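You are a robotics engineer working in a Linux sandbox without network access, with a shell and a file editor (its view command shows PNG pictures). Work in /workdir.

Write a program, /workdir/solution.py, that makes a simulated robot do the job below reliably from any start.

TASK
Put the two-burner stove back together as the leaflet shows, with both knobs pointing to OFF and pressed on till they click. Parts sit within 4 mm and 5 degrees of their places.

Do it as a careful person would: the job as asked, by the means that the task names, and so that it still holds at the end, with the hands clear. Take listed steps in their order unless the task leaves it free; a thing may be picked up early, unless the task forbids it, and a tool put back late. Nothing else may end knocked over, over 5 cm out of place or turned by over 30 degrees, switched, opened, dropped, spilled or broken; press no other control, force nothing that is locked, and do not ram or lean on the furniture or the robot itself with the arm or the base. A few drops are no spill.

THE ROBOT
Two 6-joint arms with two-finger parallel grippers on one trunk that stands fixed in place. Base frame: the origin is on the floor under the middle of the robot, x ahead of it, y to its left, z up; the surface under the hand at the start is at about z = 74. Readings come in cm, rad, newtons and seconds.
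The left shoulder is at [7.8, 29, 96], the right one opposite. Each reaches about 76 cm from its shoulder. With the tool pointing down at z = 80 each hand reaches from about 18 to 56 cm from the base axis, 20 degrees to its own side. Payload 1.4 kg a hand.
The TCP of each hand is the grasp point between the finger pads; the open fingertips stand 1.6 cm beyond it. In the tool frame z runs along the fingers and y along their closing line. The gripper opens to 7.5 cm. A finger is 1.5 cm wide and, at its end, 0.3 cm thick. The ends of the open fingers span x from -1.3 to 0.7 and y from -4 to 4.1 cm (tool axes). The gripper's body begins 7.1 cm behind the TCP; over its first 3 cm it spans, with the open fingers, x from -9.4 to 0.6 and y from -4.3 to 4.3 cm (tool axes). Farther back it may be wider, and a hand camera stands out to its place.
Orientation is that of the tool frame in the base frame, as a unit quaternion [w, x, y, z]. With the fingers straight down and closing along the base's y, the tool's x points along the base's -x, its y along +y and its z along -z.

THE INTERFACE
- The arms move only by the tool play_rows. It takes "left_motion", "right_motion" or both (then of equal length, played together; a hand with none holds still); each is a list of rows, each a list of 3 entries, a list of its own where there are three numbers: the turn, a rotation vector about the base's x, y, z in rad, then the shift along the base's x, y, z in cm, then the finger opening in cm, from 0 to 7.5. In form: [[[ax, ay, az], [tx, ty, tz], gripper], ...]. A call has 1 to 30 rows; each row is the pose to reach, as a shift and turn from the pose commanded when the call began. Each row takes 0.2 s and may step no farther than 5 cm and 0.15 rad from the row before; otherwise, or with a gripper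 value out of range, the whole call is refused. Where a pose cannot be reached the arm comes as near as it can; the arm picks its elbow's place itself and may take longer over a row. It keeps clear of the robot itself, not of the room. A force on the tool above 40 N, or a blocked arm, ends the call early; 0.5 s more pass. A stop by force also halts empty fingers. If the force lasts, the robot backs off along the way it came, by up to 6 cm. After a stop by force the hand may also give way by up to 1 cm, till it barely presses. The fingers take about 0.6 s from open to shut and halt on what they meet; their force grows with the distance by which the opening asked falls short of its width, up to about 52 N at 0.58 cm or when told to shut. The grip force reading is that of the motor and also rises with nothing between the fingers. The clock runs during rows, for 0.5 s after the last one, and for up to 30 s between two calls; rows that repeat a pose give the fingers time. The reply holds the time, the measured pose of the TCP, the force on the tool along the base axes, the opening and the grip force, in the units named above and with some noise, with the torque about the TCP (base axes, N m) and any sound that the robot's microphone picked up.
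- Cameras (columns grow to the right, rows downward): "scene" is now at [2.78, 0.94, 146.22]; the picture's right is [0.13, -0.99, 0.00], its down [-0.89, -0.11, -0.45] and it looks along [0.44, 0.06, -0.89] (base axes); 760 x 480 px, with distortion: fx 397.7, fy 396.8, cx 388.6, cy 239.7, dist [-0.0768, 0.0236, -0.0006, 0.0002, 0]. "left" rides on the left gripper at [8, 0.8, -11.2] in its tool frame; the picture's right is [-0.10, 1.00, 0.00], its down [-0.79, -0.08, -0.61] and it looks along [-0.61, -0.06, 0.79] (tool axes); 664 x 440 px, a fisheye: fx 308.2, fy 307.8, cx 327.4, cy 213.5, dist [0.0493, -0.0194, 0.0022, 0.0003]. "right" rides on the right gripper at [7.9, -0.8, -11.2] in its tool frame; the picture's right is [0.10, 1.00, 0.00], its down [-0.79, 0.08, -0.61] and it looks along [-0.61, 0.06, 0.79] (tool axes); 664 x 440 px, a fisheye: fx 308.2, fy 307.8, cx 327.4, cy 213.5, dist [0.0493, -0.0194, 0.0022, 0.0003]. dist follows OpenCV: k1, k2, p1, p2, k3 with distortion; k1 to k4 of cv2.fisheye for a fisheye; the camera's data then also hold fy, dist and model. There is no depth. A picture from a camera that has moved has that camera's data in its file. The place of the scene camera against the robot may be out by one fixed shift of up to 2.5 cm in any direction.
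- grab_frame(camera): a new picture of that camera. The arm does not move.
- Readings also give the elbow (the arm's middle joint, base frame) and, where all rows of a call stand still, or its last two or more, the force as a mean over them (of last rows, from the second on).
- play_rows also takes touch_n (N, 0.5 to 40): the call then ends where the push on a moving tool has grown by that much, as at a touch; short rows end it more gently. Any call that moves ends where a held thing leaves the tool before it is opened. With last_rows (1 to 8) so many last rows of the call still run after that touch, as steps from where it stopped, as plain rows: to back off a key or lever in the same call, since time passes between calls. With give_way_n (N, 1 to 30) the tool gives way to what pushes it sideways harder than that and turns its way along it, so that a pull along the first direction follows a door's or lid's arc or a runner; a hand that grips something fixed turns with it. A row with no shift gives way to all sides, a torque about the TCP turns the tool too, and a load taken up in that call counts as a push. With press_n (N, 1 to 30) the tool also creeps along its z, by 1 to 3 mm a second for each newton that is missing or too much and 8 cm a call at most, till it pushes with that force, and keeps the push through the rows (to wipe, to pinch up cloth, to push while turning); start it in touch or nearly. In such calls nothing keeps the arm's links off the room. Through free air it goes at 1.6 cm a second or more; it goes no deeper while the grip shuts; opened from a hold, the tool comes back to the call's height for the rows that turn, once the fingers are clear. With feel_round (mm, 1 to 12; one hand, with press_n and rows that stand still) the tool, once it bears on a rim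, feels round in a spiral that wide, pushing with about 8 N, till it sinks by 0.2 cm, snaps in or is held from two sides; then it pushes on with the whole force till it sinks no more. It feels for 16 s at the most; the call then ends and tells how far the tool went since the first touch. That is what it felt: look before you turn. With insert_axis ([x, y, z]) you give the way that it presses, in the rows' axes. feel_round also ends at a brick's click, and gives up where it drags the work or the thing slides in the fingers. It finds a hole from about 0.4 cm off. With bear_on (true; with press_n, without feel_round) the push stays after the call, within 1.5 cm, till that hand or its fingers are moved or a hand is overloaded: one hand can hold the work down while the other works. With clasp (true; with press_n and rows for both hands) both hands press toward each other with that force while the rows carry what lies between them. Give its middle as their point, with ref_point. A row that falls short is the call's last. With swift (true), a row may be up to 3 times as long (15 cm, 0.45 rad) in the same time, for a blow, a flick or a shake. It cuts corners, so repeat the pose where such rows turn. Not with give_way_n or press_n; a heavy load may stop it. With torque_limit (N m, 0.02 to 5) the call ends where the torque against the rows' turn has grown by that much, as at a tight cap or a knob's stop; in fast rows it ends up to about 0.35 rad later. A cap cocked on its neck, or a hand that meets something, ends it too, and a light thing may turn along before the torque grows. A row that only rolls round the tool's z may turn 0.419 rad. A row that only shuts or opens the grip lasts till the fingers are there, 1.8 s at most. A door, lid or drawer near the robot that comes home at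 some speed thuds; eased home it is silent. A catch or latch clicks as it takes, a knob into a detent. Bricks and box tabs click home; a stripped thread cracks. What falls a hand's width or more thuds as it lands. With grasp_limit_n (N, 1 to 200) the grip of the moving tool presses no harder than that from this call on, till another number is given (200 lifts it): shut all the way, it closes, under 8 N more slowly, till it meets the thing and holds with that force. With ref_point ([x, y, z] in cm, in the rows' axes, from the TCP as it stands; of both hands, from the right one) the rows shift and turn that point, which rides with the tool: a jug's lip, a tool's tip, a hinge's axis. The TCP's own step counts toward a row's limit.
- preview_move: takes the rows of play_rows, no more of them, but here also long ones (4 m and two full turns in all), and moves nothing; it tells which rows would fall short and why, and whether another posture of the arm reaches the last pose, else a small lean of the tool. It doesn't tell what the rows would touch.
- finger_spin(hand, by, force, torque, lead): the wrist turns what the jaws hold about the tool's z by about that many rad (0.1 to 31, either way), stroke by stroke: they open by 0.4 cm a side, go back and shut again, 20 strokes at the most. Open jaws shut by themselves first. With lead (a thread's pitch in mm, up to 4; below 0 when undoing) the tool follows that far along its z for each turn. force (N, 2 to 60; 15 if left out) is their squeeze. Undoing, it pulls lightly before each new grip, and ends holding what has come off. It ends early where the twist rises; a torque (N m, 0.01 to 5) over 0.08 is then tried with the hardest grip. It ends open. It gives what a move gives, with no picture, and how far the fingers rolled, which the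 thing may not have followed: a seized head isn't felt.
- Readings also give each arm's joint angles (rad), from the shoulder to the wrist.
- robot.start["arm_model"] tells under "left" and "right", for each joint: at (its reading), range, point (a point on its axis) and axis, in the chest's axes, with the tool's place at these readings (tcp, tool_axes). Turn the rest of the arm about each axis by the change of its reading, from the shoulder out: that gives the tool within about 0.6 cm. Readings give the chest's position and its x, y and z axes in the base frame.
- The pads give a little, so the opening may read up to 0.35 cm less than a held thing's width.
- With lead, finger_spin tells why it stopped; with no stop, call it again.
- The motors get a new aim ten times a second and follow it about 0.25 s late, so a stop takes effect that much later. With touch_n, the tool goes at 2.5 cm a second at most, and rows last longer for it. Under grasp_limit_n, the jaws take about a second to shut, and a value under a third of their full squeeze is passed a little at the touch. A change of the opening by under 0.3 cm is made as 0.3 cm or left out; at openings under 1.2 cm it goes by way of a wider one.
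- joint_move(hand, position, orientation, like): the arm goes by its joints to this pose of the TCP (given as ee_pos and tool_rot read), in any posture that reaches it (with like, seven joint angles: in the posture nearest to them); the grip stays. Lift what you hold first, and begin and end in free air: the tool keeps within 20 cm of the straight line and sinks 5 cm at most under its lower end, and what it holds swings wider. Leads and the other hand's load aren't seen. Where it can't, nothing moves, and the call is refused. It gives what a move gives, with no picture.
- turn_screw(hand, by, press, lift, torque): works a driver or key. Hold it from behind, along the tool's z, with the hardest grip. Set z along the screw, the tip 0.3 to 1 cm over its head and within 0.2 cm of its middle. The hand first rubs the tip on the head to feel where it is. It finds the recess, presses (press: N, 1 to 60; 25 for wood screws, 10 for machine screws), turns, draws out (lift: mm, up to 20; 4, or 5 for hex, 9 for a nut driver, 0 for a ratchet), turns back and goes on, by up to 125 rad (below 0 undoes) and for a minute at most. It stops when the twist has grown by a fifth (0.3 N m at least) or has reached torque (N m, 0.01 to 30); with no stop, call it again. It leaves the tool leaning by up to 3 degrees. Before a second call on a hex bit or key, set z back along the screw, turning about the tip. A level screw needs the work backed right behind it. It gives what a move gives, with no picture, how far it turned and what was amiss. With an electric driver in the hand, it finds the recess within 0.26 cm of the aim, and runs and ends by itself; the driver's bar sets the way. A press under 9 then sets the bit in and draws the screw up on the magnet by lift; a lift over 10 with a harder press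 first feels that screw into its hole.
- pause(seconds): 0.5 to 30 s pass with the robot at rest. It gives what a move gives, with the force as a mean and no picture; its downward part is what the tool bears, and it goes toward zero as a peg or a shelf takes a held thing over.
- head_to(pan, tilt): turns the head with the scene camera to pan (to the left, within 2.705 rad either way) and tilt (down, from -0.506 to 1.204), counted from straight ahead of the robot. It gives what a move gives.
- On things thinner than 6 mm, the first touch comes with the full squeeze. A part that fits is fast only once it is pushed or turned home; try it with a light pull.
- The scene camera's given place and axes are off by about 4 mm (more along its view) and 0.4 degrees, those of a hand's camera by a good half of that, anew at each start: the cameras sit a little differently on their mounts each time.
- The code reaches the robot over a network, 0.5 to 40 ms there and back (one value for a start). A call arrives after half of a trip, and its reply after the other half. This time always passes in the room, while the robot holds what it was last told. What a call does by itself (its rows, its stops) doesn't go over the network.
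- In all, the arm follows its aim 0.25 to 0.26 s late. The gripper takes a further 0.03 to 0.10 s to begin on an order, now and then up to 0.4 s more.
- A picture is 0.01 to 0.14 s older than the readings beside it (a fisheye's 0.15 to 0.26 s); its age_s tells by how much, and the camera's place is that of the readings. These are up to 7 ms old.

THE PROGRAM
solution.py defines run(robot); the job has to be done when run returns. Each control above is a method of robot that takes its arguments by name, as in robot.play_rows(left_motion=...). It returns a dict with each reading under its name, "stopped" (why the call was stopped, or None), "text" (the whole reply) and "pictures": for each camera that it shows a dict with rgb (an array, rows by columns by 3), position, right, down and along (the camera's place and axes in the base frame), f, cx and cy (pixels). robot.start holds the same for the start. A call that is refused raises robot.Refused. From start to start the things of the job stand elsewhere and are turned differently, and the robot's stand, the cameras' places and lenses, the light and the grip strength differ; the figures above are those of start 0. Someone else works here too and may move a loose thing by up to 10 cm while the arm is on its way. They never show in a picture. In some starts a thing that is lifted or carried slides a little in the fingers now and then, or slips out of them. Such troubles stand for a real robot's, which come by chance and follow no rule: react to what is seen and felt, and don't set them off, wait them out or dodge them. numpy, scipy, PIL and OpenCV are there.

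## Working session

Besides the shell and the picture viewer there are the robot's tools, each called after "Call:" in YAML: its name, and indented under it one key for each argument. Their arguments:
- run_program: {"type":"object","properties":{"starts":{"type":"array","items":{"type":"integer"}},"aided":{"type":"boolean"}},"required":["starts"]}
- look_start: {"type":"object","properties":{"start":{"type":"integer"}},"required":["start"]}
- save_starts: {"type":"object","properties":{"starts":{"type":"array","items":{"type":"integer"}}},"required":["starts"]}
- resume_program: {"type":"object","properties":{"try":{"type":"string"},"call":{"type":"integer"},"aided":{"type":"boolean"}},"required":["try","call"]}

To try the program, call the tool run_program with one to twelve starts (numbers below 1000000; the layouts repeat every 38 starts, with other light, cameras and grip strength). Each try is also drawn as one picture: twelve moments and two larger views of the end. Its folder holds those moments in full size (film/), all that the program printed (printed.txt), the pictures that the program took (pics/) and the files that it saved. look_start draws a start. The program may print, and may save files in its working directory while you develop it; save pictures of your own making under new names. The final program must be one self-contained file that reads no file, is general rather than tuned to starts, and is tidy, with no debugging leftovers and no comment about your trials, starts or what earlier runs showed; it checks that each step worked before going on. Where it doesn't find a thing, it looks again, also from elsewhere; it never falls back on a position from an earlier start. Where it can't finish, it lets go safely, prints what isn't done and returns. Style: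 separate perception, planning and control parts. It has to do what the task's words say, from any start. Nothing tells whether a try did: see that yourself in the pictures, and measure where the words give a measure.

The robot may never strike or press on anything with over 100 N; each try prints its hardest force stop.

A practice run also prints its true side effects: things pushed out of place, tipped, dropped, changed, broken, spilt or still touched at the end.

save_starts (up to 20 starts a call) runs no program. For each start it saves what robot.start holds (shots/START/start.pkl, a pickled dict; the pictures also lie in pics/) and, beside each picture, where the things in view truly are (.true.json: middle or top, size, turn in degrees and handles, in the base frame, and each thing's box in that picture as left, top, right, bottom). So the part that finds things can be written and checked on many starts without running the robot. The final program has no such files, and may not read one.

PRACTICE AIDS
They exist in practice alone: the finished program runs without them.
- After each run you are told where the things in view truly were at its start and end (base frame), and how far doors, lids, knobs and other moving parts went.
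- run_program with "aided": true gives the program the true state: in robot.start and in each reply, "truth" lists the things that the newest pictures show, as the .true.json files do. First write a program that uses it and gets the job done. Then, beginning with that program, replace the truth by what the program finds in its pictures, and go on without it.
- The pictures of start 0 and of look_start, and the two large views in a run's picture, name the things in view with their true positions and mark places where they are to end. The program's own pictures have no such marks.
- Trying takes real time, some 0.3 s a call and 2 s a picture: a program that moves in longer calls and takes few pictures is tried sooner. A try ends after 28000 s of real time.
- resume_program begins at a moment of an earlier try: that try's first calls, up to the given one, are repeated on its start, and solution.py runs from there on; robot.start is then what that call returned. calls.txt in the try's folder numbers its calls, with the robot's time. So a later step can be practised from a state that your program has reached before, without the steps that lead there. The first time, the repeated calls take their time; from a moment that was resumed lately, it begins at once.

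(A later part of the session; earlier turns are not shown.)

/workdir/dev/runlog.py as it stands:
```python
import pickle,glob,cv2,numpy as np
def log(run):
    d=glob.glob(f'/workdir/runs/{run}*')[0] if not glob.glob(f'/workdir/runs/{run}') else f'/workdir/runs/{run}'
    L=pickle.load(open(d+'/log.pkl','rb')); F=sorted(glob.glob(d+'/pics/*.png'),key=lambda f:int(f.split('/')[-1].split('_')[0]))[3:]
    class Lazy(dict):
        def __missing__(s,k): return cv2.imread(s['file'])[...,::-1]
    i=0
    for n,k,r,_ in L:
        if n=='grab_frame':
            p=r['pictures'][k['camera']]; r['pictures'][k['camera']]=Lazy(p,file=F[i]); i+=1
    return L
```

```bash
cd /workdir/dev && cat src/3_arm.py src/4_plan.py
```

```text
# ======================================================================================
# Planning: the arm
# ======================================================================================

SHOULDER_OFFSET, UPPER_ARM, FOREARM, ELBOW_BEND, WRIST, HAND, HAND_OFFSET = 2.0, 26.4, 25.22, 0.2406, 7.4, 16.65, 4.35
LEAST_BEND = 0.32           # a straighter elbow adds hardly any reach and upsets the force reading
JOINT_LOW = np.array([-2.583, -1.536, ELBOW_BEND + LEAST_BEND, -1.536, 0.035, -2.059])
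JOINT_HIGH = np.array([2.583, 2.059, 3.054, 1.536, 3.107, 2.059])


def arm_base(hand):
    return np.array([6.0, 30.0 * SIDE[hand], 96.0])


def bearing(hand, point):
    offset = point[:2] - arm_base(hand)[:2]
    return np.arctan2(offset[1], offset[0])


def tool_rotation(yaw, tilt=0.0, roll=0.0):
    """Fingers down, then tilted forward about their closing line, then yawed; roll is about the fingers."""
    return turn(UP * yaw) @ turn(-ACROSS * tilt) @ np.diag([-1.0, 1, -1]) @ turn(UP * roll)


def solve_arm(hand, tool):
    """The joint angles for a tool pose, and each joint's axis and a point on it."""
    x, z = tool[:3, 0], tool[:3, 2]
    wrist = tool[:3, 3] - HAND * z - HAND_OFFSET * x
    swing = bearing(hand, wrist)
    out, normal = np.array([np.cos(swing), np.sin(swing), 0]), np.array([-np.sin(swing), np.cos(swing), 0])
    pitch = np.arctan2(z @ out, z[2]) % (2 * np.pi)
    link = out * np.sin(pitch) + UP * np.cos(pitch)
    shoulder, forearm_end = arm_base(hand) + SHOULDER_OFFSET * out, wrist - WRIST * link
    span = forearm_end - shoulder
    bend = np.arccos(np.clip((span @ span - UPPER_ARM ** 2 - FOREARM ** 2) / (2 * UPPER_ARM * FOREARM), -1, 1))
    lift = np.arctan2(span @ out, span[2]) - np.arctan2(FOREARM * np.sin(bend), UPPER_ARM + FOREARM * np.cos(bend))
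    elbow, hinge = shoulder + UPPER_ARM * (out * np.sin(lift) + UP * np.cos(lift)), np.cross(normal, link)
    angles = np.array([swing, lift, bend + ELBOW_BEND, pitch - lift - bend - ELBOW_BEND,
                       np.pi / 2 + np.arcsin(np.clip(z @ normal, -1, 1)),
                       np.arctan2(x @ np.cross(z, hinge), x @ hinge)])
    return (angles, np.array([UP, normal, normal, normal, -hinge, z]),
            np.array([arm_base(hand), shoulder, elbow, forearm_end, wrist, wrist]))


def joint_margin(hand, tool):
    """How far the joint nearest to its limit is from it; not above 0 where the pose is out of reach."""
    angles = solve_arm(hand, tool)[0]
    return min((angles - JOINT_LOW).min(), (JOINT_HIGH - angles).min())


def within_reach(hand, tool):
    """A pose moved toward or away from the arm's base as little as keeps the joints off their limits."""
    swing = bearing(hand, tool[:3, 3])
    outward = np.array([np.cos(swing), np.sin(swing), 0])
    options = (pose(outward * sign * distance) @ tool for distance in np.arange(0, 15, 0.4) for sign in (-1, 1))
    return next((option for option in options if joint_margin(hand, option) > 0.08), tool)


def weight_torques(axes, points, tool):
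    """Roughly what the arm's own weight puts on each joint, in N m."""
    loads = [(points[2], 1.2, 2), (points[3], 1.0, 3), (points[4], 0.4, 5), (carried(tool, -10 * UP), 0.9, 6)]
    return sum(0.0981 * mass * (axes * np.cross(UP, place - points)).sum(1) * (np.arange(6) < joints)
               for place, mass, joints in loads)


class Calibration:
    """Relates the pose that an arm reads to the pose where its tool truly is, by a Kalman filter.

    The unknowns are six joint offsets, how far each joint gives under load, a turn and a shift of
    the tool on the wrist, the same against the room, and the same near the newest sighting only.
    """
    PRIOR = np.r_[np.array([0.55, 0.2, 0.3, 2.5, 1.7, 2.6]) * DEG, np.array([0.01, 0.01, 0.03, 0.07, 0.14, 0.01]) * DEG,
                  np.repeat([0.15 * DEG, 0.15, 0.5 * DEG, 1.1, 0.2 * DEG, 0.12], 3)]
    USUAL_GIVE = np.array([0, 0.05, 0, 0.5, 0.41, 0]) * DEG
    USUAL_TORQUES = np.array([0, 9.65, 4.97, -0.38, 0, 0])

    def __init__(self, hand):
        self.hand, self.sighted_at = hand, np.eye(4)
        self.errors, self.covariance = np.r_[np.zeros(6), self.USUAL_GIVE, np.zeros(18)], np.diag(self.PRIOR ** 2)

    def influence(self, reading):
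        _, axes, points = solve_arm(self.hand, reading)
        joints = np.c_[axes, np.cross(axes, reading[:3, 3] - points)].T
        return np.c_[joints, joints * (weight_torques(axes, points, reading) - self.USUAL_TORQUES),
                     np.kron(np.eye(2), reading[:3, :3]), np.eye(6), np.eye(6)]

    def lasting(self, reading):
        """For each unknown, the share of it that still holds at this reading."""
        step = gap(self.sighted_at, reading)
        return np.r_[np.ones(24), np.full(6, 0.96 * np.exp(-(norm(step[:3]) / 0.7) ** 2 - (norm(step[3:]) / 22) ** 2))]

    @property
    def base(self):
        """The robot's base frame in the room."""
        return pose(self.errors[21:24])

    def error_at(self, reading):
        return self.influence(reading) @ (self.lasting(reading) * self.errors)

    def covariance_at(self, reading):
        lasting = self.lasting(reading)
        return np.outer(lasting, lasting) * self.covariance + np.diag((1 - lasting ** 2) * self.PRIOR ** 2)

    def true_pose(self, reading):
        return nudged(reading, self.error_at(reading))

    def doubt(self, reading):
        """The covariance of true_pose."""
        influence = self.influence(reading)
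        return influence @ self.covariance_at(reading) @ influence.T

    def reading_for(self, true):
        reading = true
        for _ in range(3):
            reading = nudged(true, -self.error_at(reading))
        return reading

    def learn(self, reading, true, doubt_left):
        """Take in a pose that was fitted to a picture, beginning with true_pose and its doubt."""
        covariance, doubt = self.covariance_at(reading), self.doubt(reading)
        gain = covariance @ self.influence(reading).T @ inv(doubt)
        self.errors = self.lasting(reading) * self.errors + gain @ (gap(reading, true) - self.error_at(reading))
        self.covariance, self.sighted_at = covariance - gain @ (doubt - doubt_left) @ gain.T, reading


# ======================================================================================
# Planning: grasps, routes and paths
# ======================================================================================

TILTS = np.array([0, 8, 15, 21, 27, 32, 36, 40, 44, 48, 52, -12, -24]) * DEG
LOOK_HEIGHT = 6.0


@dataclass(eq=False)
class Grasp:
    tool: np.ndarray            # the tool's pose in the part's frame
    width: float                # between the pads while they hold
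    opening: float              # on the way in and out
    way_out: np.ndarray         # a shift, in the part's frame, that takes the open fingers clear
    cost: float
    play: tuple                 # how far the part may turn (degrees) and shift in the fingers, in the tool's axes
    exact: bool = True          # whether the part can be seated from this grasp
    shove: float = 0.0          # how far the fingers push the part ahead on their way in

    def doubt(self, tool):
        axes = np.kron(np.eye(2), tool[:3, :3]) * np.multiply(self.play, [DEG] * 3 + [1] * 3)
        return axes @ axes.T

    @property
    def entry(self):
        """The tool's pose as the fingers begin to shut, in the frame of the part as it lay."""
        return pose(AHEAD * self.shove) @ self.tool

    @property
    def clear(self):
        return pose(self.way_out) @ self.tool

    @property
    def lift(self):
        """How far the lower finger raises the part as it shuts."""
        return self.tool[:3, 1] * np.sign(np.round(self.tool[2, 1], 3)) * (self.opening - self.width) / 2

    def holds(self, width):
        return -min(0.6, self.width / 2) < width - self.width < 0.6


def pinch(shape, point, tip_height, yaw, width, opening, tilt):
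    """From above: the pads meet at a point, with the fingers' lowest corner at tip_height."""
    rotation = tool_rotation(yaw, tilt)
    depth = (point[2] - tip_height - Fingers.NEAR * abs(np.sin(tilt))) / np.cos(tilt)
    return Grasp(pose(point - rotation[:, 2] * (Fingers.TIP - depth), rotation), width, opening,
                 UP * (shape.height - tip_height + 0.9), (tilt / (25 * DEG)) ** 2 + (tilt < 0),
                 (2, 5, 2, 0.3, 0.15, 0.3), tilt < 38 * DEG)


def aslant(lower_tip, slant, roll, opening):
    """The tool's pose with one finger over the other, both slanting toward the part's middle."""
    rotation, upward = tool_rotation(0, slant, roll), np.array([np.cos(slant), 0, np.sin(slant)])
    return pose(lower_tip + upward * opening / 2 - rotation[:, 2] * Fingers.TIP, rotation)


def rim_pinch(roll):
    """One finger under a drip pan's rim and the other over it."""
    tool = aslant((-6.15, 0, 0.35), 56 * DEG, roll, 1.5)
    return Grasp(tool, 0.4, 1.5, -2.6 * tool[:3, 2], 0, (5, 3, 3, 0.25, 0.2, 0.25))


def wall_pinch(shape, roll, slant, shove):
    """One finger under a socket's band and the other in its recess; this reaches farthest."""
    width = (shape.radius - shape.recess_radius) * np.cos(slant) + (shape.height - shape.band_bottom) * np.sin(slant)
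    lower_tip = (0.35 * np.tan(slant) - 0.2 - shape.radius, 0, shape.band_bottom - 0.35)
    way_out = np.array([-2.0, 0, (2.0 + shove) / np.tan(slant + 9 * DEG)])
    return Grasp(aslant(lower_tip, slant, roll, width + 0.8), width, width + 0.8, way_out,
                 7 * slant + 1.5 * shove, (8, 4, 4, 0.3, 0.25, 0.3), False, shove)


def grasps_for(shape):
    rolls = (np.pi / 2, -np.pi / 2)
    if shape is PAN:
        return [rim_pinch(roll) for roll in rolls]
    if shape is SUPPORT:
        ways = [((-4.1, 0, 4.75), 3.9, 0, 0.45, 2.5)]
    elif shape is KNOB:
        ways = [((0, 0, 1.6), 0.95, yaw, 1.06, 2.8) for yaw in (0, np.pi)]
    else:
        middle = (shape.band_bottom + shape.height) / 2 - 0.1
        ways = [((0, 0, middle), shape.band_bottom - 0.2, 0, 2 * shape.radius, min(2 * shape.radius + 1.6, 7.5))]
    grasps = [pinch(shape, *way, tilt) for way, tilt in product(ways, TILTS)]
    if isinstance(shape, Socket):
        grasps += [wall_pinch(shape, *way) for way in product(rolls, (45 * DEG, 54 * DEG), (0, 0.8, 1.5, 2.2))]
    return grasps


@cache
def gripper_points(opening):
    """Points on the outside of the fingers, the gripper's body, the wrist and the camera, in the tool's frame."""
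    depth, thickness = np.array(Fingers.THICKNESS + ((-7.0, 2.45),))[::-1].T
    points = [(x, sign * (opening / 2 + share * np.interp(z, depth, thickness)), z)
              for z in (*np.arange(Fingers.TIP, -1.1, -0.45), -1.7, -2.4, -3.1, -3.8, -5.4, -7.0)
              for x in np.linspace(Fingers.NEAR, Fingers.FAR - Fingers.FLARE * (Fingers.TIP - z), 3)
              for sign, share in product((1, -1), (0, 1))]
    points += product(np.linspace(-9.4, 0.6, 5), np.linspace(-4.3, 4.3, 5), (-7.1, -10.1))
    points += [point for z in (-13, -16.5, -20) for point in circle(z, 4, centre=(-HAND_OFFSET, 0), step=3)[:, :3]]
    points += [(x, y, z) for y in (-2.4, 0, 2.4)
               for x, z in ((10.1, -11.5), (9.2, -10.3), (8.3, -9.1), (5.9, -10.9), (7.7, -13.3), (3.5, -13.5))]
    return np.array(points)


def underside_points(shape):
    reach = shape.radius * (1.42 if shape is SUPPORT else 1)
    return np.vstack([circle(0, reach * share, step=2)[:, :3] for share in (1, 0.6, 0.2)])


def clearance(points, obstacles):
    """About the least distance from points to any obstacle; negative if one lies inside."""
    least, middle = np.inf, points.mean(0)
    for shape, frame in obstacles:
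        if norm((frame[:3, 3] - middle)[:2]) < 1.5 * shape.radius + 22:
            local = carried(inv(frame), points)
            least = min(least, min(solid.distance(local).min() for solid in shape.solids))
    return least


def yaw_choices(shape, frame):
    """The poses that a part may be taken to have because it looks the same in each."""
    step = shape.period or 15 * DEG
    return [frame @ upright((0, 0, 0), yaw) for yaw in np.arange(0, 2 * np.pi - 0.01, step)]


@dataclass
class Leg:
    """One carry: a hand takes the part as it lies at source and sets it down at target."""
    hand: str
    grasp: Grasp
    source: np.ndarray
    target: np.ndarray
    cost: float
    final: bool                 # whether target is the part's seat


class Planner:
    def __init__(self, world, calibrations):
        self.world, self.calibrations = world, calibrations
        self.shunned = []       # (hand, tool pose) where something went wrong

    def obstacles(self, hand, without=None):
        return (self.world.things(without) + self.world.fixtures
                + [(TRUNK, self.calibrations[hand].base), (WALL, pose(self.world.stove[:3, 3]))])

    def shun(self, leg):
        self.shunned += [(leg.hand, frame @ leg.grasp.tool) for frame in (leg.source, leg.target)]

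    def reach_cost(self, hand, tool, margin=0.14):
        """Rises as the arm nears a joint's limit or twists its wrist; infinite out of reach."""
        angles = solve_arm(hand, self.calibrations[hand].reading_for(tool))[0]
        room = np.minimum(angles - JOINT_LOW, JOINT_HIGH - angles)
        if room.min() < margin:
            return np.inf
        return 0.25 * angles[5] ** 2 + ((np.maximum(0.5 - room, 0) / 0.3) ** 2).sum()

    def crowding_cost(self, hand, part, frame, tool, opening):
        """Rises as the gripper nears other things while it is at a part; infinite if it meets one."""
        points, trunk = gripper_points(opening), self.calibrations[hand].base
        placed, obstacles = carried(tool, points), self.obstacles(hand, part)
        beneath = [shape not in (STOVE, PAN, TRAY) and apart(place, frame) < 1 for shape, place in obstacles]
        heights = placed[:, 2] - min(self.world.floor_at(frame[:3, 3]), frame[2, 3])
        room = min(clearance(placed, [thing for thing, below in zip(obstacles, beneath) if not below]),
                   heights[points[:, 2] < -7].min() - 0.3)
        part_and_eye = carried(inv(trunk), [frame[:3, 3], carried(tool, (8, 0, -11.2)) + 5 * UP])
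        if (room < 0.1 or heights.min() < -0.1 or clearance(placed, compress(obstacles, beneath)) < 0
                or TRUNK.solids[0].hides(part_and_eye[:1], part_and_eye[1], 1.5)[0]):
            return np.inf
        return (max(1.0 - room, 0) / 0.5) ** 2

    def best_stance(self, hand, part, grasp, frame, taking):
        """The cheapest way to hold a part that stands at frame with this grasp, as (cost, part's pose)."""
        grip, best = grasp.entry if taking else grasp.tool, (np.inf, None)
        options = [(self.reach_cost(hand, choice @ grip), choice) for choice in yaw_choices(part.shape, frame)]
        for cost, choice in sorted(options, key=lambda option: option[0]):
            if cost >= best[0]:
                break
            tool = choice @ grip
            cost += self.crowding_cost(hand, part, frame, tool, grasp.opening)
            cost += min(self.reach_cost(hand, raised(tool, 3)) / 4, 3)
            cost += sum(2.0 for other, before in self.shunned
                        if other == hand and norm(gap(before, tool) / np.repeat([0.3, 3], 3)) < 1)
            best = min(best, (cost, choice), key=lambda option: option[0])
        return best

    def best_leg(self, part, grasps, source, target, final, stances):
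        def stance(hand, grasp, frame, taking):
            key = hand, grasp, frame.tobytes(), taking
            if key not in stances:
                stances[key] = self.best_stance(hand, part, grasp, frame, taking)
            return stances[key]
        best = Leg(None, None, None, None, np.inf, final)
        for hand, grasp in product(SIDE, grasps):
            if grasp.cost < best.cost and (grasp.exact or not final):
                taking, start = stance(hand, grasp, source, True)
                if grasp.cost + taking < best.cost:
                    setting, end = stance(hand, grasp, target, False)
                    if grasp.cost + taking + setting < best.cost:
                        best = Leg(hand, grasp, start, end, grasp.cost + taking + setting, final)
        return best

    def resting_places(self, part):
        """Free places on the stove's top where a part can be set down and taken anew."""
        spots = [(-2, 0), (4, 0), (-9, 12), (-9, -12), (-9, 18), (-9, -18)]
        places = [self.world.stove @ upright((x, y, 0), yaw) for x, y in spots
                  for yaw in (np.arange(4) * np.pi / 2 if part.shape is KNOB else [0])]
        return [place for place in places
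                if clearance(carried(raised(place, 0.5), underside_points(part.shape)), self.world.things(part)) > 0.4]

    def next_leg(self, part):
        """The first carry of the cheapest route to the part's seat, or None if there is no route."""
        grasps, stances, goal = grasps_for(part.shape), {}, self.world.stove @ self.world.place_for(part)
        best = self.best_leg(part, grasps, part.pose, goal, True, stances)
        total, detour = best.cost, 4.0
        for place in self.resting_places(part) if total > detour else []:
            first = self.best_leg(part, grasps, part.pose, place, False, stances)
            if first.cost + detour < total:
                cost = first.cost + detour + self.best_leg(part, grasps, place, goal, True, stances).cost
                if cost < total:
                    best, total = first, cost
        return best if total < np.inf else None

    def path(self, hand, start, end, points):
        """Poses, as the arm reads them, from start to end and as low as is safe; None if there are none."""
        obstacles, calibration = self.obstacles(hand), self.calibrations[hand]
        start, end = calibration.reading_for(start), calibration.reading_for(end)
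        for height in np.arange(min(start[2, 3], end[2, 3]), 105, 1.5):
            up, across, down = arch(hand, start, end, height)
            if all(clearance(carried(calibration.true_pose(tool), points), obstacles) > 1.5 for tool in across):
                return up + across + down
        return None


def arch(hand, start, end, height):
    """Poses up from start to a height, across, and down to end, all within reach."""
    first, last = (raised(tool, max(height - tool[2, 3], 0)) for tool in (start, end))
    up = [raised(start, rise) for rise in np.arange(2, height - start[2, 3] - 0.5, 2)]
    down = [raised(end, rise) for rise in np.arange(0, height - end[2, 3] - 0.5, 2)[::-1]]
    return [[within_reach(hand, tool) for tool in stretch] for stretch in (up, sweep(hand, first, last), down or [end])]


def sweep(hand, start, end):
    """Poses from start to end along an arc round the arm's base."""
    def coordinates(tool):
        swing, offset = bearing(hand, tool[:3, 3]), tool[:3, 3] - arm_base(hand)
        upended = tool[:3, :3] @ tool_rotation(0).T
        yaw = yaw_of(upended)
        return np.r_[swing, norm(offset[:2]), offset[2], wrapped(yaw - swing), turn_of(turn(-UP * yaw) @ upended)]
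    first, last = coordinates(start), coordinates(end)
    count = int(max(norm(gap(start, end)[3:]) / 2.5, np.abs(last - first)[3:].max() / 0.15)) + 2
    return [pose(arm_base(hand) + (radius * np.cos(swing), radius * np.sin(swing), height),
                 turn(UP * (swing + yaw)) @ turn(lean) @ tool_rotation(0))
            for swing, radius, height, yaw, *lean in np.linspace(first, last, count)]
```

```bash
cd /workdir/dev && cat src/5_control.py src/6_task.py
```

```text
# ======================================================================================
# Control
# ======================================================================================

class Setback(Exception):
    """A step went wrong in a way that another attempt may mend."""


class Link:
    """Calls the robot and keeps its newest readings."""

    def __init__(self, robot):
        self.robot, self.readings, self.sounds = robot, robot.start, []

    def call(self, name, **arguments):
        try:
            reply = getattr(self.robot, name)(**arguments)
        except self.robot.Refused as refusal:
            raise Setback(refusal) from refusal
        if "left_ee_pos" in reply:
            self.readings = reply
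        if reply.get("heard"):
            self.sounds.append(str(reply["heard"]))
        return reply

    @property
    def clicked(self):
        return any(word in sound for sound in self.sounds for word in ("snap", "click"))

    def view(self, camera):
        return View(self.call("grab_frame", camera=camera)["pictures"][camera])


class Arm:
    """Moves one tool to poses in the room and takes pictures with its camera."""
    ROW_SHIFT, ROW_TURN, ROWS = 3.0, 0.13, 30
    MOST_SAG = np.repeat([5 * DEG, 2.0], 3)

    def __init__(self, link, hand):
        self.link, self.hand = link, hand
        self.calibration = Calibration(hand)
        self.mount_error = np.eye(4)
        self.aim, self.opening = self.reading, min(self.width, 7.5)
        self.sag = np.zeros(6)      # how far from its aim the tool comes to rest

    @property
    def reading(self):
        w, x, y, z = self.link.readings[self.hand + "_tool_rot"]
        return pose(self.link.readings[self.hand + "_ee_pos"], Rotation.from_quat([x, y, z, w]).as_matrix())

    @property
    def tool(self):
        return self.calibration.true_pose(self.reading)

    @property
    def doubt(self):
        return self.calibration.doubt(self.reading)

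    @property
    def width(self):
        return self.link.readings[self.hand + "_gripper_width"]

    def play(self, aims, pace=1.0, **options):
        """Lead the aim through poses as the arm reads them. Returns whether a touch ended the move."""
        rows, last = [], self.aim
        for aim in aims:
            step = gap(last, aim)
            count = int(max(norm(step[:3]) / self.ROW_TURN, norm(step[3:]) / self.ROW_SHIFT) / pace) + 1
            rows += [nudged(last, step * (index + 1) / count) for index in range(count)]
            last = aim
        for first in range(0, len(rows), self.ROWS):
            batch = rows[first:first + self.ROWS]
            motion = [[step[:3].tolist(), step[3:].tolist(), float(self.opening)]
                      for step in (gap(self.aim, row) for row in batch)]
            reply = self.link.call("play_rows", **{self.hand + "_motion": motion}, **options)
            stop = reply["stopped"] or "out of reach" * ("out of reach" in reply["text"])
            self.aim = self.reading if stop else batch[-1]
            if stop and "by as much as was asked" in stop:
                return True
            if stop:
                raise Setback(stop)
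        return False

    def follow(self, tools, **options):
        return self.play([nudged(self.calibration.reading_for(tool), -self.sag) for tool in tools], **options)

    def settle(self, tool, run_up=1.8 * UP, tolerance=0.08):
        """Come slowly to a pose along one line, and again, till the sag on that line is allowed for."""
        for share in (0.9, 0.6, 0.5, 0.5, 0.4):
            self.follow([pose(run_up * rest) @ tool for rest in (1, 1, 0.75, 0.5, 0.25, 0)])
            miss = gap(tool, self.tool)
            self.sag = np.clip(self.sag + share * miss, -self.MOST_SAG, self.MOST_SAG)
            if norm(miss[3:5]) < tolerance and abs(miss[5]) < 0.25 and norm(miss[:3]) < 1 * DEG:
                return

    def lift(self, height, **options):
        self.play([within_reach(self.hand, raised(self.aim, height * share)) for share in (0.33, 0.66, 1)], **options)

    def press(self, force):
        self.play([self.aim] * 10, press_n=force, insert_axis=[0, 0, -1])

    def grip(self, opening, **options):
        self.opening = float(np.clip(opening, 0, 7.5))
        self.play([self.aim], **options)

    def come_to_rest(self):
        for _ in range(5):
            before = self.reading
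            self.link.call("pause", seconds=0.5)
            if norm(gap(before, self.reading)[3:]) < 0.15:
                return

    def look(self, calibrate_mount=False):
        """A picture from the hand, placed in the room as well as the calibration allows."""
        self.come_to_rest()                         # the picture is older than the readings
        view, fingers = self.link.view(self.hand), Fingers(self.width)
        view.camera = inv(self.reading) @ view.camera
        if calibrate_mount:
            sighting = fit(view, alone(fingers), np.eye(4), spread(0.15, 0.15, 0.2, 0.2), pivot=view.eye)
            if sighting.score > 0.7:
                self.mount_error = inv(sighting.pose)
        view.camera = self.mount_error @ view.camera
        for hull in fingers.hulls():
            view.leave_out(hull)
        view.camera = self.tool @ view.camera
        return view

    def correct(self, view, correction, doubt_left):
        """Take in that the newest view, and the tool with it, truly lies elsewhere."""
        self.calibration.learn(self.reading, correction @ self.tool, doubt_left)
        view.camera = correction @ view.camera


# ======================================================================================
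# The task
# ======================================================================================

TRIAL_OFFSETS = np.array([(0, 0), (0, 0), (0.2, 0), (-0.2, 0), (0, 0.2), (0, -0.2)])
ATTEMPTS = 12


class Unfinished(Exception):
    """The job can't be taken any further."""


@dataclass
class Load:
    part: Part
    grasp: Grasp
    held: np.ndarray            # the part's pose in the tool's frame
    origin: np.ndarray          # where it was taken from


def facing_like(shape, frame, wanted):
    """A part's pose, turned about its own axis as near to a wanted yaw as its symmetry allows."""
    miss = wrapped(yaw_of(wanted) - yaw_of(frame))
    return frame @ upright((0, 0, 0), miss - (wrapped(miss, shape.period) if shape.period else 0))


class Job:
    def __init__(self, robot):
        self.link = Link(robot)
        self.arms = {hand: Arm(self.link, hand) for hand in SIDE}
        self.world = self.planner = self.working = self.load = None

    def run(self):
        for arm in self.arms.values():
            self.park(arm)
        self.map_table()
        for hand in SIDE:
            self.calibrate(self.take_turn(hand))
        for part in self.world.parts:
            self.install(part)
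        for part in self.doubtful_parts():
            part.seated = False
            self.install(part)

    # ---- getting about

    def park(self, arm):
        """Lift a hand and swing it aside, out of the other's way and the scene camera's view."""
        spot = np.array([14, 50 * SIDE[arm.hand], 99])
        end = pose(spot, tool_rotation(bearing(arm.hand, spot)))
        for height in (95, 99, 103):
            with suppress(Setback):
                arm.play(sum(arch(arm.hand, arm.reading, end, height), []))
                return
        raise Unfinished(f"the {arm.hand} arm is blocked")

    def take_turn(self, hand):
        if self.working not in (None, hand):
            self.park(self.arms[self.working])
        self.working = hand
        return self.arms.get(hand)

    def travel(self, arm, end):
        points, load = gripper_points(arm.opening), self.load
        if load is not None:
            points = np.vstack([points, carried(load.held, underside_points(load.part.shape))])
        aims = self.planner.path(arm.hand, arm.tool, end, points)
        if aims is None:
            raise Setback("no clear way for the hand")
        arm.play(aims, pace=1.0 if load is None else 0.7)

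    # ---- looking from above

    def scene_view(self, pan):
        self.take_turn(None)
        self.link.call("head_to", pan=pan, tilt=1.0)
        return self.link.view("scene")

    def map_table(self):
        for pan in (0.0, 0.25, -0.25):
            view = self.scene_view(pan)
            stove = find_stove_from_above(view)
            if stove.score > 0.5:
                break
        else:
            raise Unfinished("the stove isn't in sight")
        world = self.world = World(levelled(stove.pose))
        view.camera = world.stove @ inv(stove.pose) @ view.camera
        world.fixtures = [(TRAY, frame) for frame in find_trays(view, world.stove)] + [(LEAFLET, find_leaflet(view, world.stove))]
        survey(view, world, world.parts)
        self.planner = Planner(world, {hand: arm.calibration for hand, arm in self.arms.items()})

    def placed_scene_view(self, pan):
        """A scene picture whose camera is placed by the stove, unless the stove itself has moved."""
        view, world = self.scene_view(pan), self.world
        stove = fit(view, world.assembly(), world.stove, spread(0.4, 0.4, 0.5, 0.5))
        note("scene", pan, stove.score, gap(world.stove, stove.pose) * KK)
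        if stove.score > 0.4:
            view.camera = world.stove @ inv(stove.pose) @ view.camera
        elif (stove := find_stove_from_above(view)).score > 0.45:
            world.move_stove(upright(np.r_[stove.pose[:2, 3], world.stove[2, 3]], yaw_of(stove.pose)))
        return view

    def look_over_table(self, pan=0.0):
        view = self.placed_scene_view(pan)
        survey(view, self.world, [part for part in self.world.parts if not part.seated and not part.home])

    def doubtful_parts(self):
        """Those uppermost parts that the scene camera doesn't show in their places."""
        view, world = self.placed_scene_view(0.0), self.world
        covered = [part.base for part in world.parts]
        return [part for part in world.parts if part not in covered and not shows_in_place(view, world, part)]

    # ---- looking from a hand

    def calibrate(self, arm):
        """Look at the stove from several postures to learn where the hand truly is."""
        sign, world, sightings = SIDE[arm.hand], self.world, 0
        for x, y, height, yaw, tilt in ((-8, 12, 14, -15, 0), (-5, 6, 11, -10, 20), (-6, 16, 11, -75, 0), (-8, 6, 11, 25, 0)):
            spot = carried(world.stove, (x, sign * y, height))
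            tools = [pose(spot + back * (arm_base(arm.hand) - spot) * (1, 1, 0), tool_rotation(sign * yaw * DEG, tilt * DEG))
                     for back in (0, 0.1, 0.2, 0.3)]
            with suppress(Setback):
                self.travel(arm, min(tools, key=lambda tool: round(min(self.planner.reach_cost(arm.hand, tool), 99) / 2)))
            view = arm.look(calibrate_mount=not sightings)
            stove = fit(view, alone(STOVE), world.stove, arm.doubt, pivot=arm.tool[:3, 3], reaches=(3, 2),
                        start=find_stove_from_hand(view, world.stove).pose)
            note("calibrate", arm.hand, stove.score, gap(arm.tool, world.stove @ inv(stove.pose) @ arm.tool) * KK)
            if stove.score > 0.55:
                arm.correct(view, world.stove @ inv(stove.pose), stove.covariance)
                sightings += 1
        if sightings < 2:
            raise Unfinished(f"the {arm.hand} hand's camera doesn't find the stove")

    def register(self, arm, view, part, place):
        """Correct the arm and its view by the stove, its pans and what a part, now at place, is to rest on."""
        world = self.world
        marks = [other for other in world.parts if other is part.base or other.shape is PAN and other.seated]
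        landmarks = alone(STOVE) + [(other.shape, inv(world.stove) @ other.pose) for other in marks]
        blockers = [(other.shape, other.pose) for other in world.parts
                    if other.pose is not None and other not in (part, *marks)] + [(part.shape, place)]
        stove = fit_from_around(view, landmarks, world.stove, arm.doubt, blockers, arm.tool[:3, 3], enough=0.6, sizes=(2,))
        note("  stove", gap(arm.tool, world.stove @ inv(stove.pose) @ arm.tool) * KK, stove.score, stove.seen)
        if stove.score > 0.45:
            arm.correct(view, world.stove @ inv(stove.pose), stove.covariance)
        return stove.score > 0.45

    def watch_load(self, arm, over_stove=True):
        """Measure how the held part sits in the fingers. Returns whether the stove was recognised."""
        view, tool, load = arm.look(), arm.tool, self.load
        seen = follow_part(view, load.part.shape, tool @ load.held, load.grasp.doubt(tool), pivot=tool[:3, 3])
        if seen is not None:
            load.held = inv(tool) @ seen
        return over_stove and self.register(arm, view, load.part, tool @ load.held)

    def locate(self, part, hint):
        """Look for a part till it shows: near a hint with a hand, from above, then everywhere with the hands."""
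        spots = [carried(self.world.stove, (x, y, 0)) for x, y in ((22, -38), (-3, -42), (0, 0), (-3, 42), (22, 38))]
        looks = [partial(self.look_over_table, pan) for pan in (0.0, 0.5, -0.5)]
        looks += [partial(self.look_from_hand, part, spot, yaw) for yaw in (0.0, 0.6, -0.6) for spot in spots]
        if hint is not None:
            looks.insert(0, partial(self.look_from_hand, part, hint, 0.0))
        for look in looks:
            with suppress(Setback):
                look()
            if part.pose is not None:
                return
        raise Unfinished(f"the {part.name} isn't in sight")

    def look_from_hand(self, part, spot, yaw):
        arm = self.take_turn("left" if spot[1] > 0 else "right")
        spot, heading = np.r_[spot[:2], self.world.floor_at(spot)], bearing(arm.hand, spot) + yaw
        arm.opening = 7.5
        self.travel(arm, within_reach(arm.hand, pose(spot + turn(UP * heading) @ (-9, 0, 15), tool_rotation(heading, 20 * DEG))))
        part.pose = find_part(arm.look(), self.world, part, spot, 20)

    # ---- one part

    def install(self, part):
        hint = None
        for _ in range(ATTEMPTS):
            if part.pose is None:
                self.locate(part, hint)
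            leg = self.planner.next_leg(part)
            if leg is None:
                note("no route for", part.name, part.pose[:3, 3])
                hint, part.pose = part.pose[:3, 3], None
                continue
            note("==", part.name, leg.hand, "final" if leg.final else "rest", "cost", leg.cost, "tilt", np.arccos(-leg.grasp.tool[2, 2]) / DEG, "w", leg.grasp.width, leg.grasp.shove, "yaws", yaw_of(leg.source) / DEG, yaw_of(leg.target) / DEG)
            arm = self.take_turn(leg.hand)
            try:
                if self.approach(arm, part, leg):
                    self.pick(arm, part, leg)
                    self.put(arm, leg.target, leg.final)
                hint = leg.target[:3, 3]
            except Setback as reason:
                note("SETBACK", str(reason)[:80], arm.width)
                self.planner.shun(leg)
                hint = self.recover(arm)
                self.look_over_table()
            if part.seated:
                return
        raise Unfinished(f"the {part.name} can't be brought to its place")

    def approach(self, arm, part, leg):
        """Bring the open fingers up to a part. Returns False if the leg doesn't suit what shows there."""
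        shape, grasp, world = part.shape, leg.grasp, self.world
        arm.opening = grasp.opening
        self.travel(arm, raised(leg.source @ grasp.clear, 4))
        view = arm.look()
        if part.home and self.register(arm, view, part, part.pose) and self.accept(view, part):
            return False
        seen = find_part(view, world, part, part.pose[:3, 3])
        if self.as_planned(part, seen, leg):
            arm.settle(part.pose @ grasp.clear, self.run_up(part, grasp), 0.3)
            view = arm.look()
            seen = follow_part(view, shape, part.pose, spread(2, 5, 0.3, 0.3), world.things(without=part))
            return self.as_planned(part, find_part(view, world, part, part.pose[:3, 3]) if seen is None else seen, leg)
        return False

    def as_planned(self, part, seen, leg):
        """Note where a part was seen. Returns whether the leg can still take it from there."""
        if seen is None:
            part.pose, part.home = None, False
            raise Setback("it isn't where it was")
        part.pose = facing_like(part.shape, as_it_lies(seen), leg.source)
        step = gap(leg.source, part.pose)
        note("  seen", step * KK)
        stances = part.pose @ leg.grasp.entry, pose(self.run_up(part, leg.grasp)) @ part.pose @ leg.grasp.clear
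        return (norm(step[3:]) < 1.5 and norm(step[:2]) < 7 * DEG and abs(step[2]) < 15 * DEG
                and all(self.planner.reach_cost(leg.hand, tool, margin=0.02) < np.inf for tool in stances))

    @staticmethod
    def run_up(part, grasp):
        return part.pose[:3, :3] @ grasp.way_out * 0.5

    def pick(self, arm, part, leg):
        grasp, origin = leg.grasp, part.pose
        arm.settle(origin @ grasp.clear, self.run_up(part, grasp), 0.15)
        touched = arm.follow([origin @ grasp.entry], pace=0.16, touch_n=12)
        arm.grip(0)
        note("  grip", gap(origin @ grasp.entry, arm.tool) * KK, touched, "width", arm.width, grasp.width)
        part.home = False
        if not grasp.holds(arm.width):
            raise Setback("the fingers have missed it")
        self.load, part.pose = Load(part, grasp, inv(grasp.tool) @ pose(grasp.lift), origin @ pose(AHEAD * grasp.shove)), None
        arm.lift(3)
        self.watch_load(arm, over_stove=False)
        note("  in hand", gap(origin, origin @ grasp.tool @ self.load.held) * KK)

    def put(self, arm, goal, final):
        """Carry the held part to a place on the stove, let go of it and look at it."""
        part = self.load.part
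        hover = (part.plunge if final else 0.3) + 0.55
        self.travel(arm, raised(goal @ inv(self.load.held), hover + LOOK_HEIGHT))
        recognised = self.watch_load(arm)
        if final:
            part.home = self.seat(arm, goal, hover, recognised)
        else:
            self.set_down(arm, goal)
        self.release(arm, goal)
        view = arm.look()
        self.register(arm, view, part, goal)
        if not self.accept(view, part):
            part.pose = find_part(view, self.world, part, goal[:3, 3])

    def accept(self, view, part):
        """Take a part as seated if it went home and the picture agrees."""
        seen = see_seated(view, self.world, part) if part.home else None
        if seen is not None:
            part.pose, part.seated = seen, True
        return part.seated

    def line_up(self, arm, goal):
        """Bring the held part to a pose, by sight. Returns whether the stove was recognised."""
        recognised = False
        for _ in range(3):
            arm.settle(goal @ inv(self.load.held))
            recognised |= self.watch_load(arm)
            miss = gap(arm.tool @ self.load.held, goal)
            note("  servo", miss * KK)
            if norm(miss[3:5]) < 0.13 and abs(miss[5]) < 0.4 and norm(miss[:3]) < 2.5 * DEG:
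                break
        return recognised

    def seat(self, arm, goal, hover, recognised):
        """Lower the held part into its seat. Returns whether it went home."""
        load = self.load
        for offset in TRIAL_OFFSETS:
            if not (self.line_up(arm, pose(np.r_[offset, hover]) @ goal) or recognised):
                raise Setback("the stove isn't where it was")
            self.link.sounds.clear()
            touched = arm.follow([pose(np.r_[offset, -0.15]) @ goal @ inv(load.held)], pace=0.16, touch_n=12)
            self.watch_load(arm)
            miss = gap(goal, arm.tool @ load.held)
            note("  down", miss * KK, touched, self.link.readings[arm.hand + "_contact_force"])
            if miss[5] < 0.5 * load.part.plunge:
                return load.part.shape is not KNOB or self.press_on(arm)
            arm.lift(hover + 0.5, pace=0.3)
        raise Setback("it doesn't go down")

    def press_on(self, arm):
        """Push a knob down its stem and ease off again. Returns whether it clicked."""
        for force in (20, 26, 30):
            if not self.link.clicked:
                arm.press(force)
        arm.press(4)
        return self.link.clicked

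    def set_down(self, arm, place):
        """Stand the held part on a level surface."""
        arm.settle(raised(place, 1.0) @ inv(self.load.held), tolerance=0.3)
        arm.follow([raised(place, -0.3) @ inv(self.load.held)], pace=0.16, touch_n=12)

    def release(self, arm, place):
        load, self.load = self.load, None
        load.part.pose = place
        if load.grasp.lift[2] > 0:
            arm.follow([raised(arm.tool, load.grasp.lift[2])])
        arm.grip(min(load.grasp.opening, arm.width + 1.4))
        arm.play([within_reach(arm.hand, pose(place[:3, :3] @ load.grasp.way_out) @ arm.aim)], pace=0.4)
        arm.lift(3, pace=0.4)

    def recover(self, arm):
        """After a setback: put back what is still held, and draw away. Returns where a lost part may lie."""
        load, lost_at = self.load, None
        if load is not None and arm.width > load.grasp.width / 2:
            with suppress(Setback):
                arm.lift(2, pace=0.4)
                self.travel(arm, raised(load.origin, 3) @ inv(load.held))
                self.set_down(arm, load.origin)
                self.release(arm, load.origin)
        if self.load is not None:
            lost_at, self.load = (arm.tool @ load.held)[:3, 3], None
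            if arm.width > load.grasp.width / 2:
                with suppress(Setback):
                    arm.play([raised(arm.aim, self.world.floor_at(lost_at) - lost_at[2])], pace=0.16, touch_n=12)
        with suppress(Setback):
            arm.grip(max(arm.opening, arm.width + 1.4))
            arm.play([within_reach(arm.hand, arm.aim @ pose(-2 * UP))], pace=0.4)
        with suppress(Setback):
            arm.lift(3)
        return lost_at


def run(robot):
    job = Job(robot)
    try:
        job.run()
    except (Unfinished, Setback) as reason:
        parts = parts_in_order() if job.world is None else job.world.parts
        print(f"Stopped: {reason}. Not in place:", ", ".join(part.name for part in parts if not part.seated))
    with suppress(Unfinished):
        job.take_turn(None)
```

```bash
cd /workdir/dev && cp -r src src_v4 && cat truthworld.py && cat build.sh && ls -d ../tries/* 2>/dev/null | tail -20; ls .. ; cat replay.py cases.py
```

```text
import json,glob
from data import *
def truth_of(s):
    T={}
    def add(t): T.setdefault((t['name'],t['centre'][1]>sy if t['name'] in('pan support','drip pan','stove knob') else 0),t)
    D=[]
    for f in glob.glob(f'/workdir/shots/{s}/pics/*.true.json'):
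        d=json.load(open(f)); D+=d if isinstance(d,list) else d.get('things',d)
    for run in glob.glob(f'/workdir/runs/0*_start{s}/log.pkl'):
        try: D+=[t for e in [e for e in pickle.load(open(run,'rb')) if e[0]=='grab_frame'][:1] for t in e[2].get('truth') or []]
        except Exception: pass
    sy=next(t for t in D if t['name']=='two-burner stove')['centre'][1]
    for t in D: add(t)
    return T
def world_of(T):
    w=World(tpose(T['two-burner stove',0]))
    for n,sg in (('blue stove tray',-1),('green stove tray',1)):
        t=T.get((n,0)); w.fixtures.append((TRAY,upright(np.r_[t['centre'][:2],74],(t['yaw']+90)*DEG) if t else upright(np.r_[w.stove[:2,3]+(3,43*sg),74])))
    t=T.get(('stove leaflet',0)); w.fixtures.append((LEAFLET,upright(np.r_[t['centre'][:2],76.6],(t['yaw']+90)*DEG)@pose((-10,0,0)) if t else w.stove@pose((21,0,-3.6))))
    for p in w.parts:
        n=next(k for k,v in NAMES.items() if v is p.shape); t=T.get((n,p.side=='left' if p.shape in (PAN,SUPPORT,KNOB) else 0))
        if t: p.pose=upright(np.r_[t['centre'][:2],max(w.floor_at(np.array(t['centre'])),t['centre'][2]-p.shape.height/2-.1)],(t.get('yaw',0)+90)*DEG)
    return w
def plan_all(w,level=3,cal=None):
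    P=Planner(w,cal or {h:Calibration(h) for h in SIDE}); out=[]
    for p in w.parts:
        for _ in range(3 if p.pose is not None else 0):
            l=P.next_leg(p)
            if l is None: out.append(f'{p.name} NO ROUTE {p.pose[:3,3]} {yaw_of(p.pose)/DEG:.0f}'); break
            tilt=np.arccos(-l.grasp.tool[2,2])/DEG
            if l.cost>level: out.append(f"{p.name[0]}-{p.name.split()[-1]} {l.hand[0]} {'F' if l.final else 'R'} c{l.cost:.1f} t{tilt:.0f}"+(f" wall {l.grasp.shove}" if isinstance(p.shape,Socket) and l.grasp.width<2 else '')+f" d{norm((p.pose[:3,3]-arm_base(l.hand))[:2]):.1f}")
            p.pose=l.target
            if l.final: break
        p.pose=w.stove@p.seat; p.seated=True
    return out
if __name__=='__main__':
    import sys
    for s in sys.argv[1:]: print(s,' | '.join(plan_all(world_of(truth_of(int(s))),4)))
#!/bin/bash
# build.sh [extra dev files] : sources + dev tail (+ extras) -> solution.py and dev/sol.py
cd /workdir/dev; cat src/[0-9]_*.py tail.py > sol.py; cat sol.py "$@" > ../solution.py; python -c "import sys; sys.path.insert(0,'/workdir'); import solution"
dev
pics
runs
shots
solution.py
start0
"""replay.py run... : re-run a try's own program on its logged replies and save the perception cases."""
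import sys,glob,pickle,types,os,numpy as np
from runlog import log
def replay(run):
    d=f'/workdir/runs/{run}'; L=log(run); m=types.ModuleType('m'); sys.modules['m']=m
    exec(compile(open(d+'/solution.py').read(),'old','exec'),m.__dict__)
    key={m.STOVE:'STOVE',m.TRAY:'TRAY',m.LEAFLET:'LEAFLET',m.PAN:'PAN',m.SUPPORT:'SUPPORT',m.KNOB:'KNOB'}
    for n in ('CUP','RING','CAP'):
        for s in m.SIDE: key[getattr(m,n)[s]]=f"{n}['{s}']"
    class R:
        i=0; pic=-1; last=None; Refused=RuntimeError
        start=pickle.load(open(d+'/start.pkl' if os.path.exists(d+'/start.pkl') else f"/workdir/shots/{run.split('start')[1]}/start.pkl",'rb'))
        def __getattr__(s,n):
            def f(**k):
                if R.i>=len(L) or L[R.i][0]!=n: raise KeyboardInterrupt(f'diverged at {R.i}')
                r=L[R.i][2]; R.i+=1
                if n=='grab_frame': R.pic+=1; R.picture=dict(r['pictures'][k['camera']]); R.cam=k['camera']; R.truth=r.get('truth')
                else: R.last=r
                return r
            return f
    job=m.Job(R()); C=[]
    def grab(kind,view,**k):
        w=job.world
        C.append(dict(kind=kind,run=run,pic=R.pic,picture=R.picture,camera=view.camera.copy(),hand=R.cam,truth=R.truth,reading=job.arms[R.cam].reading if R.cam!='scene' else None,
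            tool=job.arms[R.cam].tool if R.cam!='scene' else None,doubt=job.arms[R.cam].doubt if R.cam!='scene' else None,width=R.last.get(R.cam+'_gripper_width'),stove=w.stove.copy(),fixtures=[(key[s],p) for s,p in w.fixtures],
            parts={p.name:(None if p.pose is None else p.pose.copy(),p.seated) for p in w.parts},**k))
    fp,fo,su=m.find_part,m.follow_part,m.survey
    def find_part(view,world,part,*a,**k):
        grab('find',view,name=part.name,args=a); r=fp(view,world,part,*a,**k); C[-1]['result']=r; return r
    def follow_part(view,shape,expected,doubt,blockers=(),pivot=None):
        grab('follow',view,shape=key[shape],expected=expected,prior=doubt,blockers=[(key[s],p) for s,p in blockers],pivot=pivot); r=fo(view,shape,expected,doubt,blockers,pivot); C[-1]['result']=r; return r
    def survey(view,world,wanted):
        grab('survey',view,names=[p.name for p in wanted]); return su(view,world,wanted)
    m.find_part,m.follow_part,m.survey=find_part,follow_part,survey
    co=m.Arm.correct
    def correct(arm,view,correction,left):
        cam=correction@view.camera; true=correction@arm.tool
        s=m.fit(view,m.alone(m.STOVE),np.linalg.inv(correction)@job.world.stove,m.spread(2,2,1,1),[(p.shape,np.linalg.inv(correction)@p.pose) for p in job.world.parts if p.pose is not None],arm.tool[:3,3],(2,2))
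        if s.score: C.append(dict(kind='cal',run=run,pic=R.pic,hand=arm.hand,reading=arm.reading,true=job.world.stove@np.linalg.inv(s.pose)@arm.tool,cov=s.covariance,score=s.score,width=arm.width,model=arm.tool,joints=R.last[arm.hand+'_joint angles']))
        co(arm,view,correction,left)
    m.Arm.correct=correct
    try: job.run()
    except (KeyboardInterrupt,Exception) as e: print(run,R.i,len(L),repr(e)[:80])
    pickle.dump(C,open(d+'/cases.pkl','wb'))
if __name__=='__main__':
    for r in sys.argv[1:]: replay(r)
import pickle,glob,cv2
from data import *
def cases(pat,kind):
    return [c for f in sorted(glob.glob(f'/workdir/runs/{pat}/cases.pkl')) for c in pickle.load(open(f,'rb')) if c['kind']==kind]
def setup(c):
    rgb=cv2.imread(c['picture']['file'])[...,::-1]; v=View(dict(c['picture'],rgb=rgb)); v.rgb=rgb
    if c['hand']!='scene':
        v.camera=inv(c['tool'])@c['camera']
        for h in Fingers(c['width']).hulls(): v.leave_out(h)
    v.camera=c['camera']; w=World(c['stove'],[(eval(s),p) for s,p in c['fixtures']])
    for p in w.parts: p.pose,p.seated=c['parts'][p.name]
    return v,w,{p.name:p for p in w.parts}
def true_pose(c,shape,near):
    """truth of the nearest thing of this shape, moved into the program's frame by the stove"""
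    s0=pickle.load(open(f"/workdir/runs/{c['run']}/log.pkl",'rb')) if False else None
    if c['run'] not in _ST: _ST[c['run']]=next(t for n,k,r,_ in log(c['run']) for t in r.get('truth') or [] if t['name']=='two-burner stove')
    st=tpose(_ST[c['run']]); off=c['stove'][:3,3]-st[:3,3]
    o=[(np.array(t['centre'])-UP*shape.height/2+off,t) for t in c['truth'] or [] if NAMES.get(t['name']) is shape]
    return min(o,key=lambda a:norm(a[0]-near)) if o else (np.full(3,np.nan),{})
_ST={}
```

```bash
cd /workdir/dev; ls ../runs | tail -30; ls ../shots; cat tail.py; cat data.py
```

```text
013_start0
014_start10
014_start11
014_start12
014_start13
014_start2
014_start3
014_start5
014_start6
015_start0
016_start10
016_start11
016_start14
016_start15
016_start16
016_start3
016_start4
016_start6
017_start6
018_start15
018_start44
018_start6
019_start1
019_start16
019_start22
019_start25
019_start4
019_start53
019_start6
019_start8
0
1
10
11
12
13
14
15
16
17
18
19
2
20
21
22
23
24
25
3
4
5
6
7
8
9

# ---------------- DEV TAIL ----------------
import pickle, traceback, time
KK = np.r_[[1 / DEG] * 3, 1, 1, 1]
np.set_printoptions(precision=2, suppress=True, linewidth=200)
_LOG, _OUT, _TRUTH = [], [], {}
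def note(*a):
    _OUT.append(f"[{len(_LOG)},{sum(e[0]=='grab_frame' for e in _LOG)-1}] " + " ".join(f"{x:.2f}" if isinstance(x, (float, np.floating)) else str(x) for x in a))
class _Rec:
    def __init__(s, r): s.r = r; s.start = r.start; s.Refused = r.Refused
    def __getattr__(s, n):
        def f(**k):
            r = getattr(s.r, n)(**k); _LOG.append((n, k, dict(r, pictures={c: {a: b for a, b in p.items() if a != 'rgb'} for c, p in (r.get('pictures') or {}).items()}), None))
            for t in r.get('truth') or []:
                if t['name'] in ('two-burner stove', 'stove leaflet') or 'tray' in t['name']: continue
                old = _TRUTH.setdefault(t['name'], [])
                if n == 'grab_frame' and not any(np.allclose(o, t['centre'], atol=.3) for o in old):
                    if len(_LOG) > 30: note('      T', t['name'], t['centre'], t.get('tilt'))
                    old.append(t['centre'])
            extra = [l for l in r.get('text', '').split('\n') if any(w in l.lower() for w in ('sound', 'heard', 'click', 'thud', 'reach', 'slid', 'left the'))]
            extra = [l for l in extra if l != r.get('stopped')]
            if r.get('stopped') or extra: note('   !!', n, (r.get('stopped') or '').split(';')[0], extra)
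            return r
        return f
_run = run
def run(robot):
    try: _run(_Rec(robot))
    except Exception: print(traceback.format_exc()[-1500:])
    finally:
        note('cpu', time.process_time())
        open('notes.txt', 'w').write('\n'.join(_OUT) + '\n'); pickle.dump(_LOG, open('log.pkl', 'wb'))
import pickle,glob,numpy as np,cv2
from sol import *
NAMES={'drip pan':PAN,'large burner cup':CUP['left'],'small burner cup':CUP['right'],'large flame ring':RING['left'],'small flame ring':RING['right'],'large burner cap':CAP['left'],'small burner cap':CAP['right'],'pan support':SUPPORT,'stove knob':KNOB}
def rpose(r,h):
    q=r[h+'_tool_rot']; return pose(r[h+'_ee_pos'],Rotation.from_quat([q[1],q[2],q[3],q[0]]).as_matrix())
from runlog import log
def load(run,only=None):
    L=log(run); out=[]; last=None
    for name,k,r,cmd in L:
        if 'left_ee_pos' in r: last=r
        if name=='grab_frame':
            if only is not None and len(out) not in only: out.append(None); continue
            v=View(r['pictures'][k['camera']]); v.rgb=r['pictures'][k['camera']]['rgb']; v.cam=k['camera']; v.read=last; v.truth=r.get('truth')
            if v.cam!='scene': v.tool=rpose(last,v.cam); v.g=last[v.cam+'_gripper_width']
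            out.append(v)
    return out
def tpose(t):
    if t['name']=='two-burner stove':
        T=upright(np.r_[t['centre'][:2],80.2],(t['yaw']+90)*DEG); return T@pose((-.9,0,0))
    return upright(np.r_[t['centre'][:2],t.get('foot_top_z',[t['centre'][2]-t.get('size',[0,0,0])[2]/2])[0]],(t.get('yaw',0)+90)*DEG)
def draw(v,bodies,T,sc=2,im=None,col=(255,0,255),blockers=()):
    if im is None: im=cv2.resize(v.rgb,None,fx=sc,fy=sc,interpolation=cv2.INTER_CUBIC)
    rows,_=visible_outline(v,T,bodies,blockers)
    for p in v.project(carried(T,rows[:,:3])): cv2.circle(im,tuple(((p+.5)*sc-.5).round().astype(int)),1,col,-1)
    return im
```

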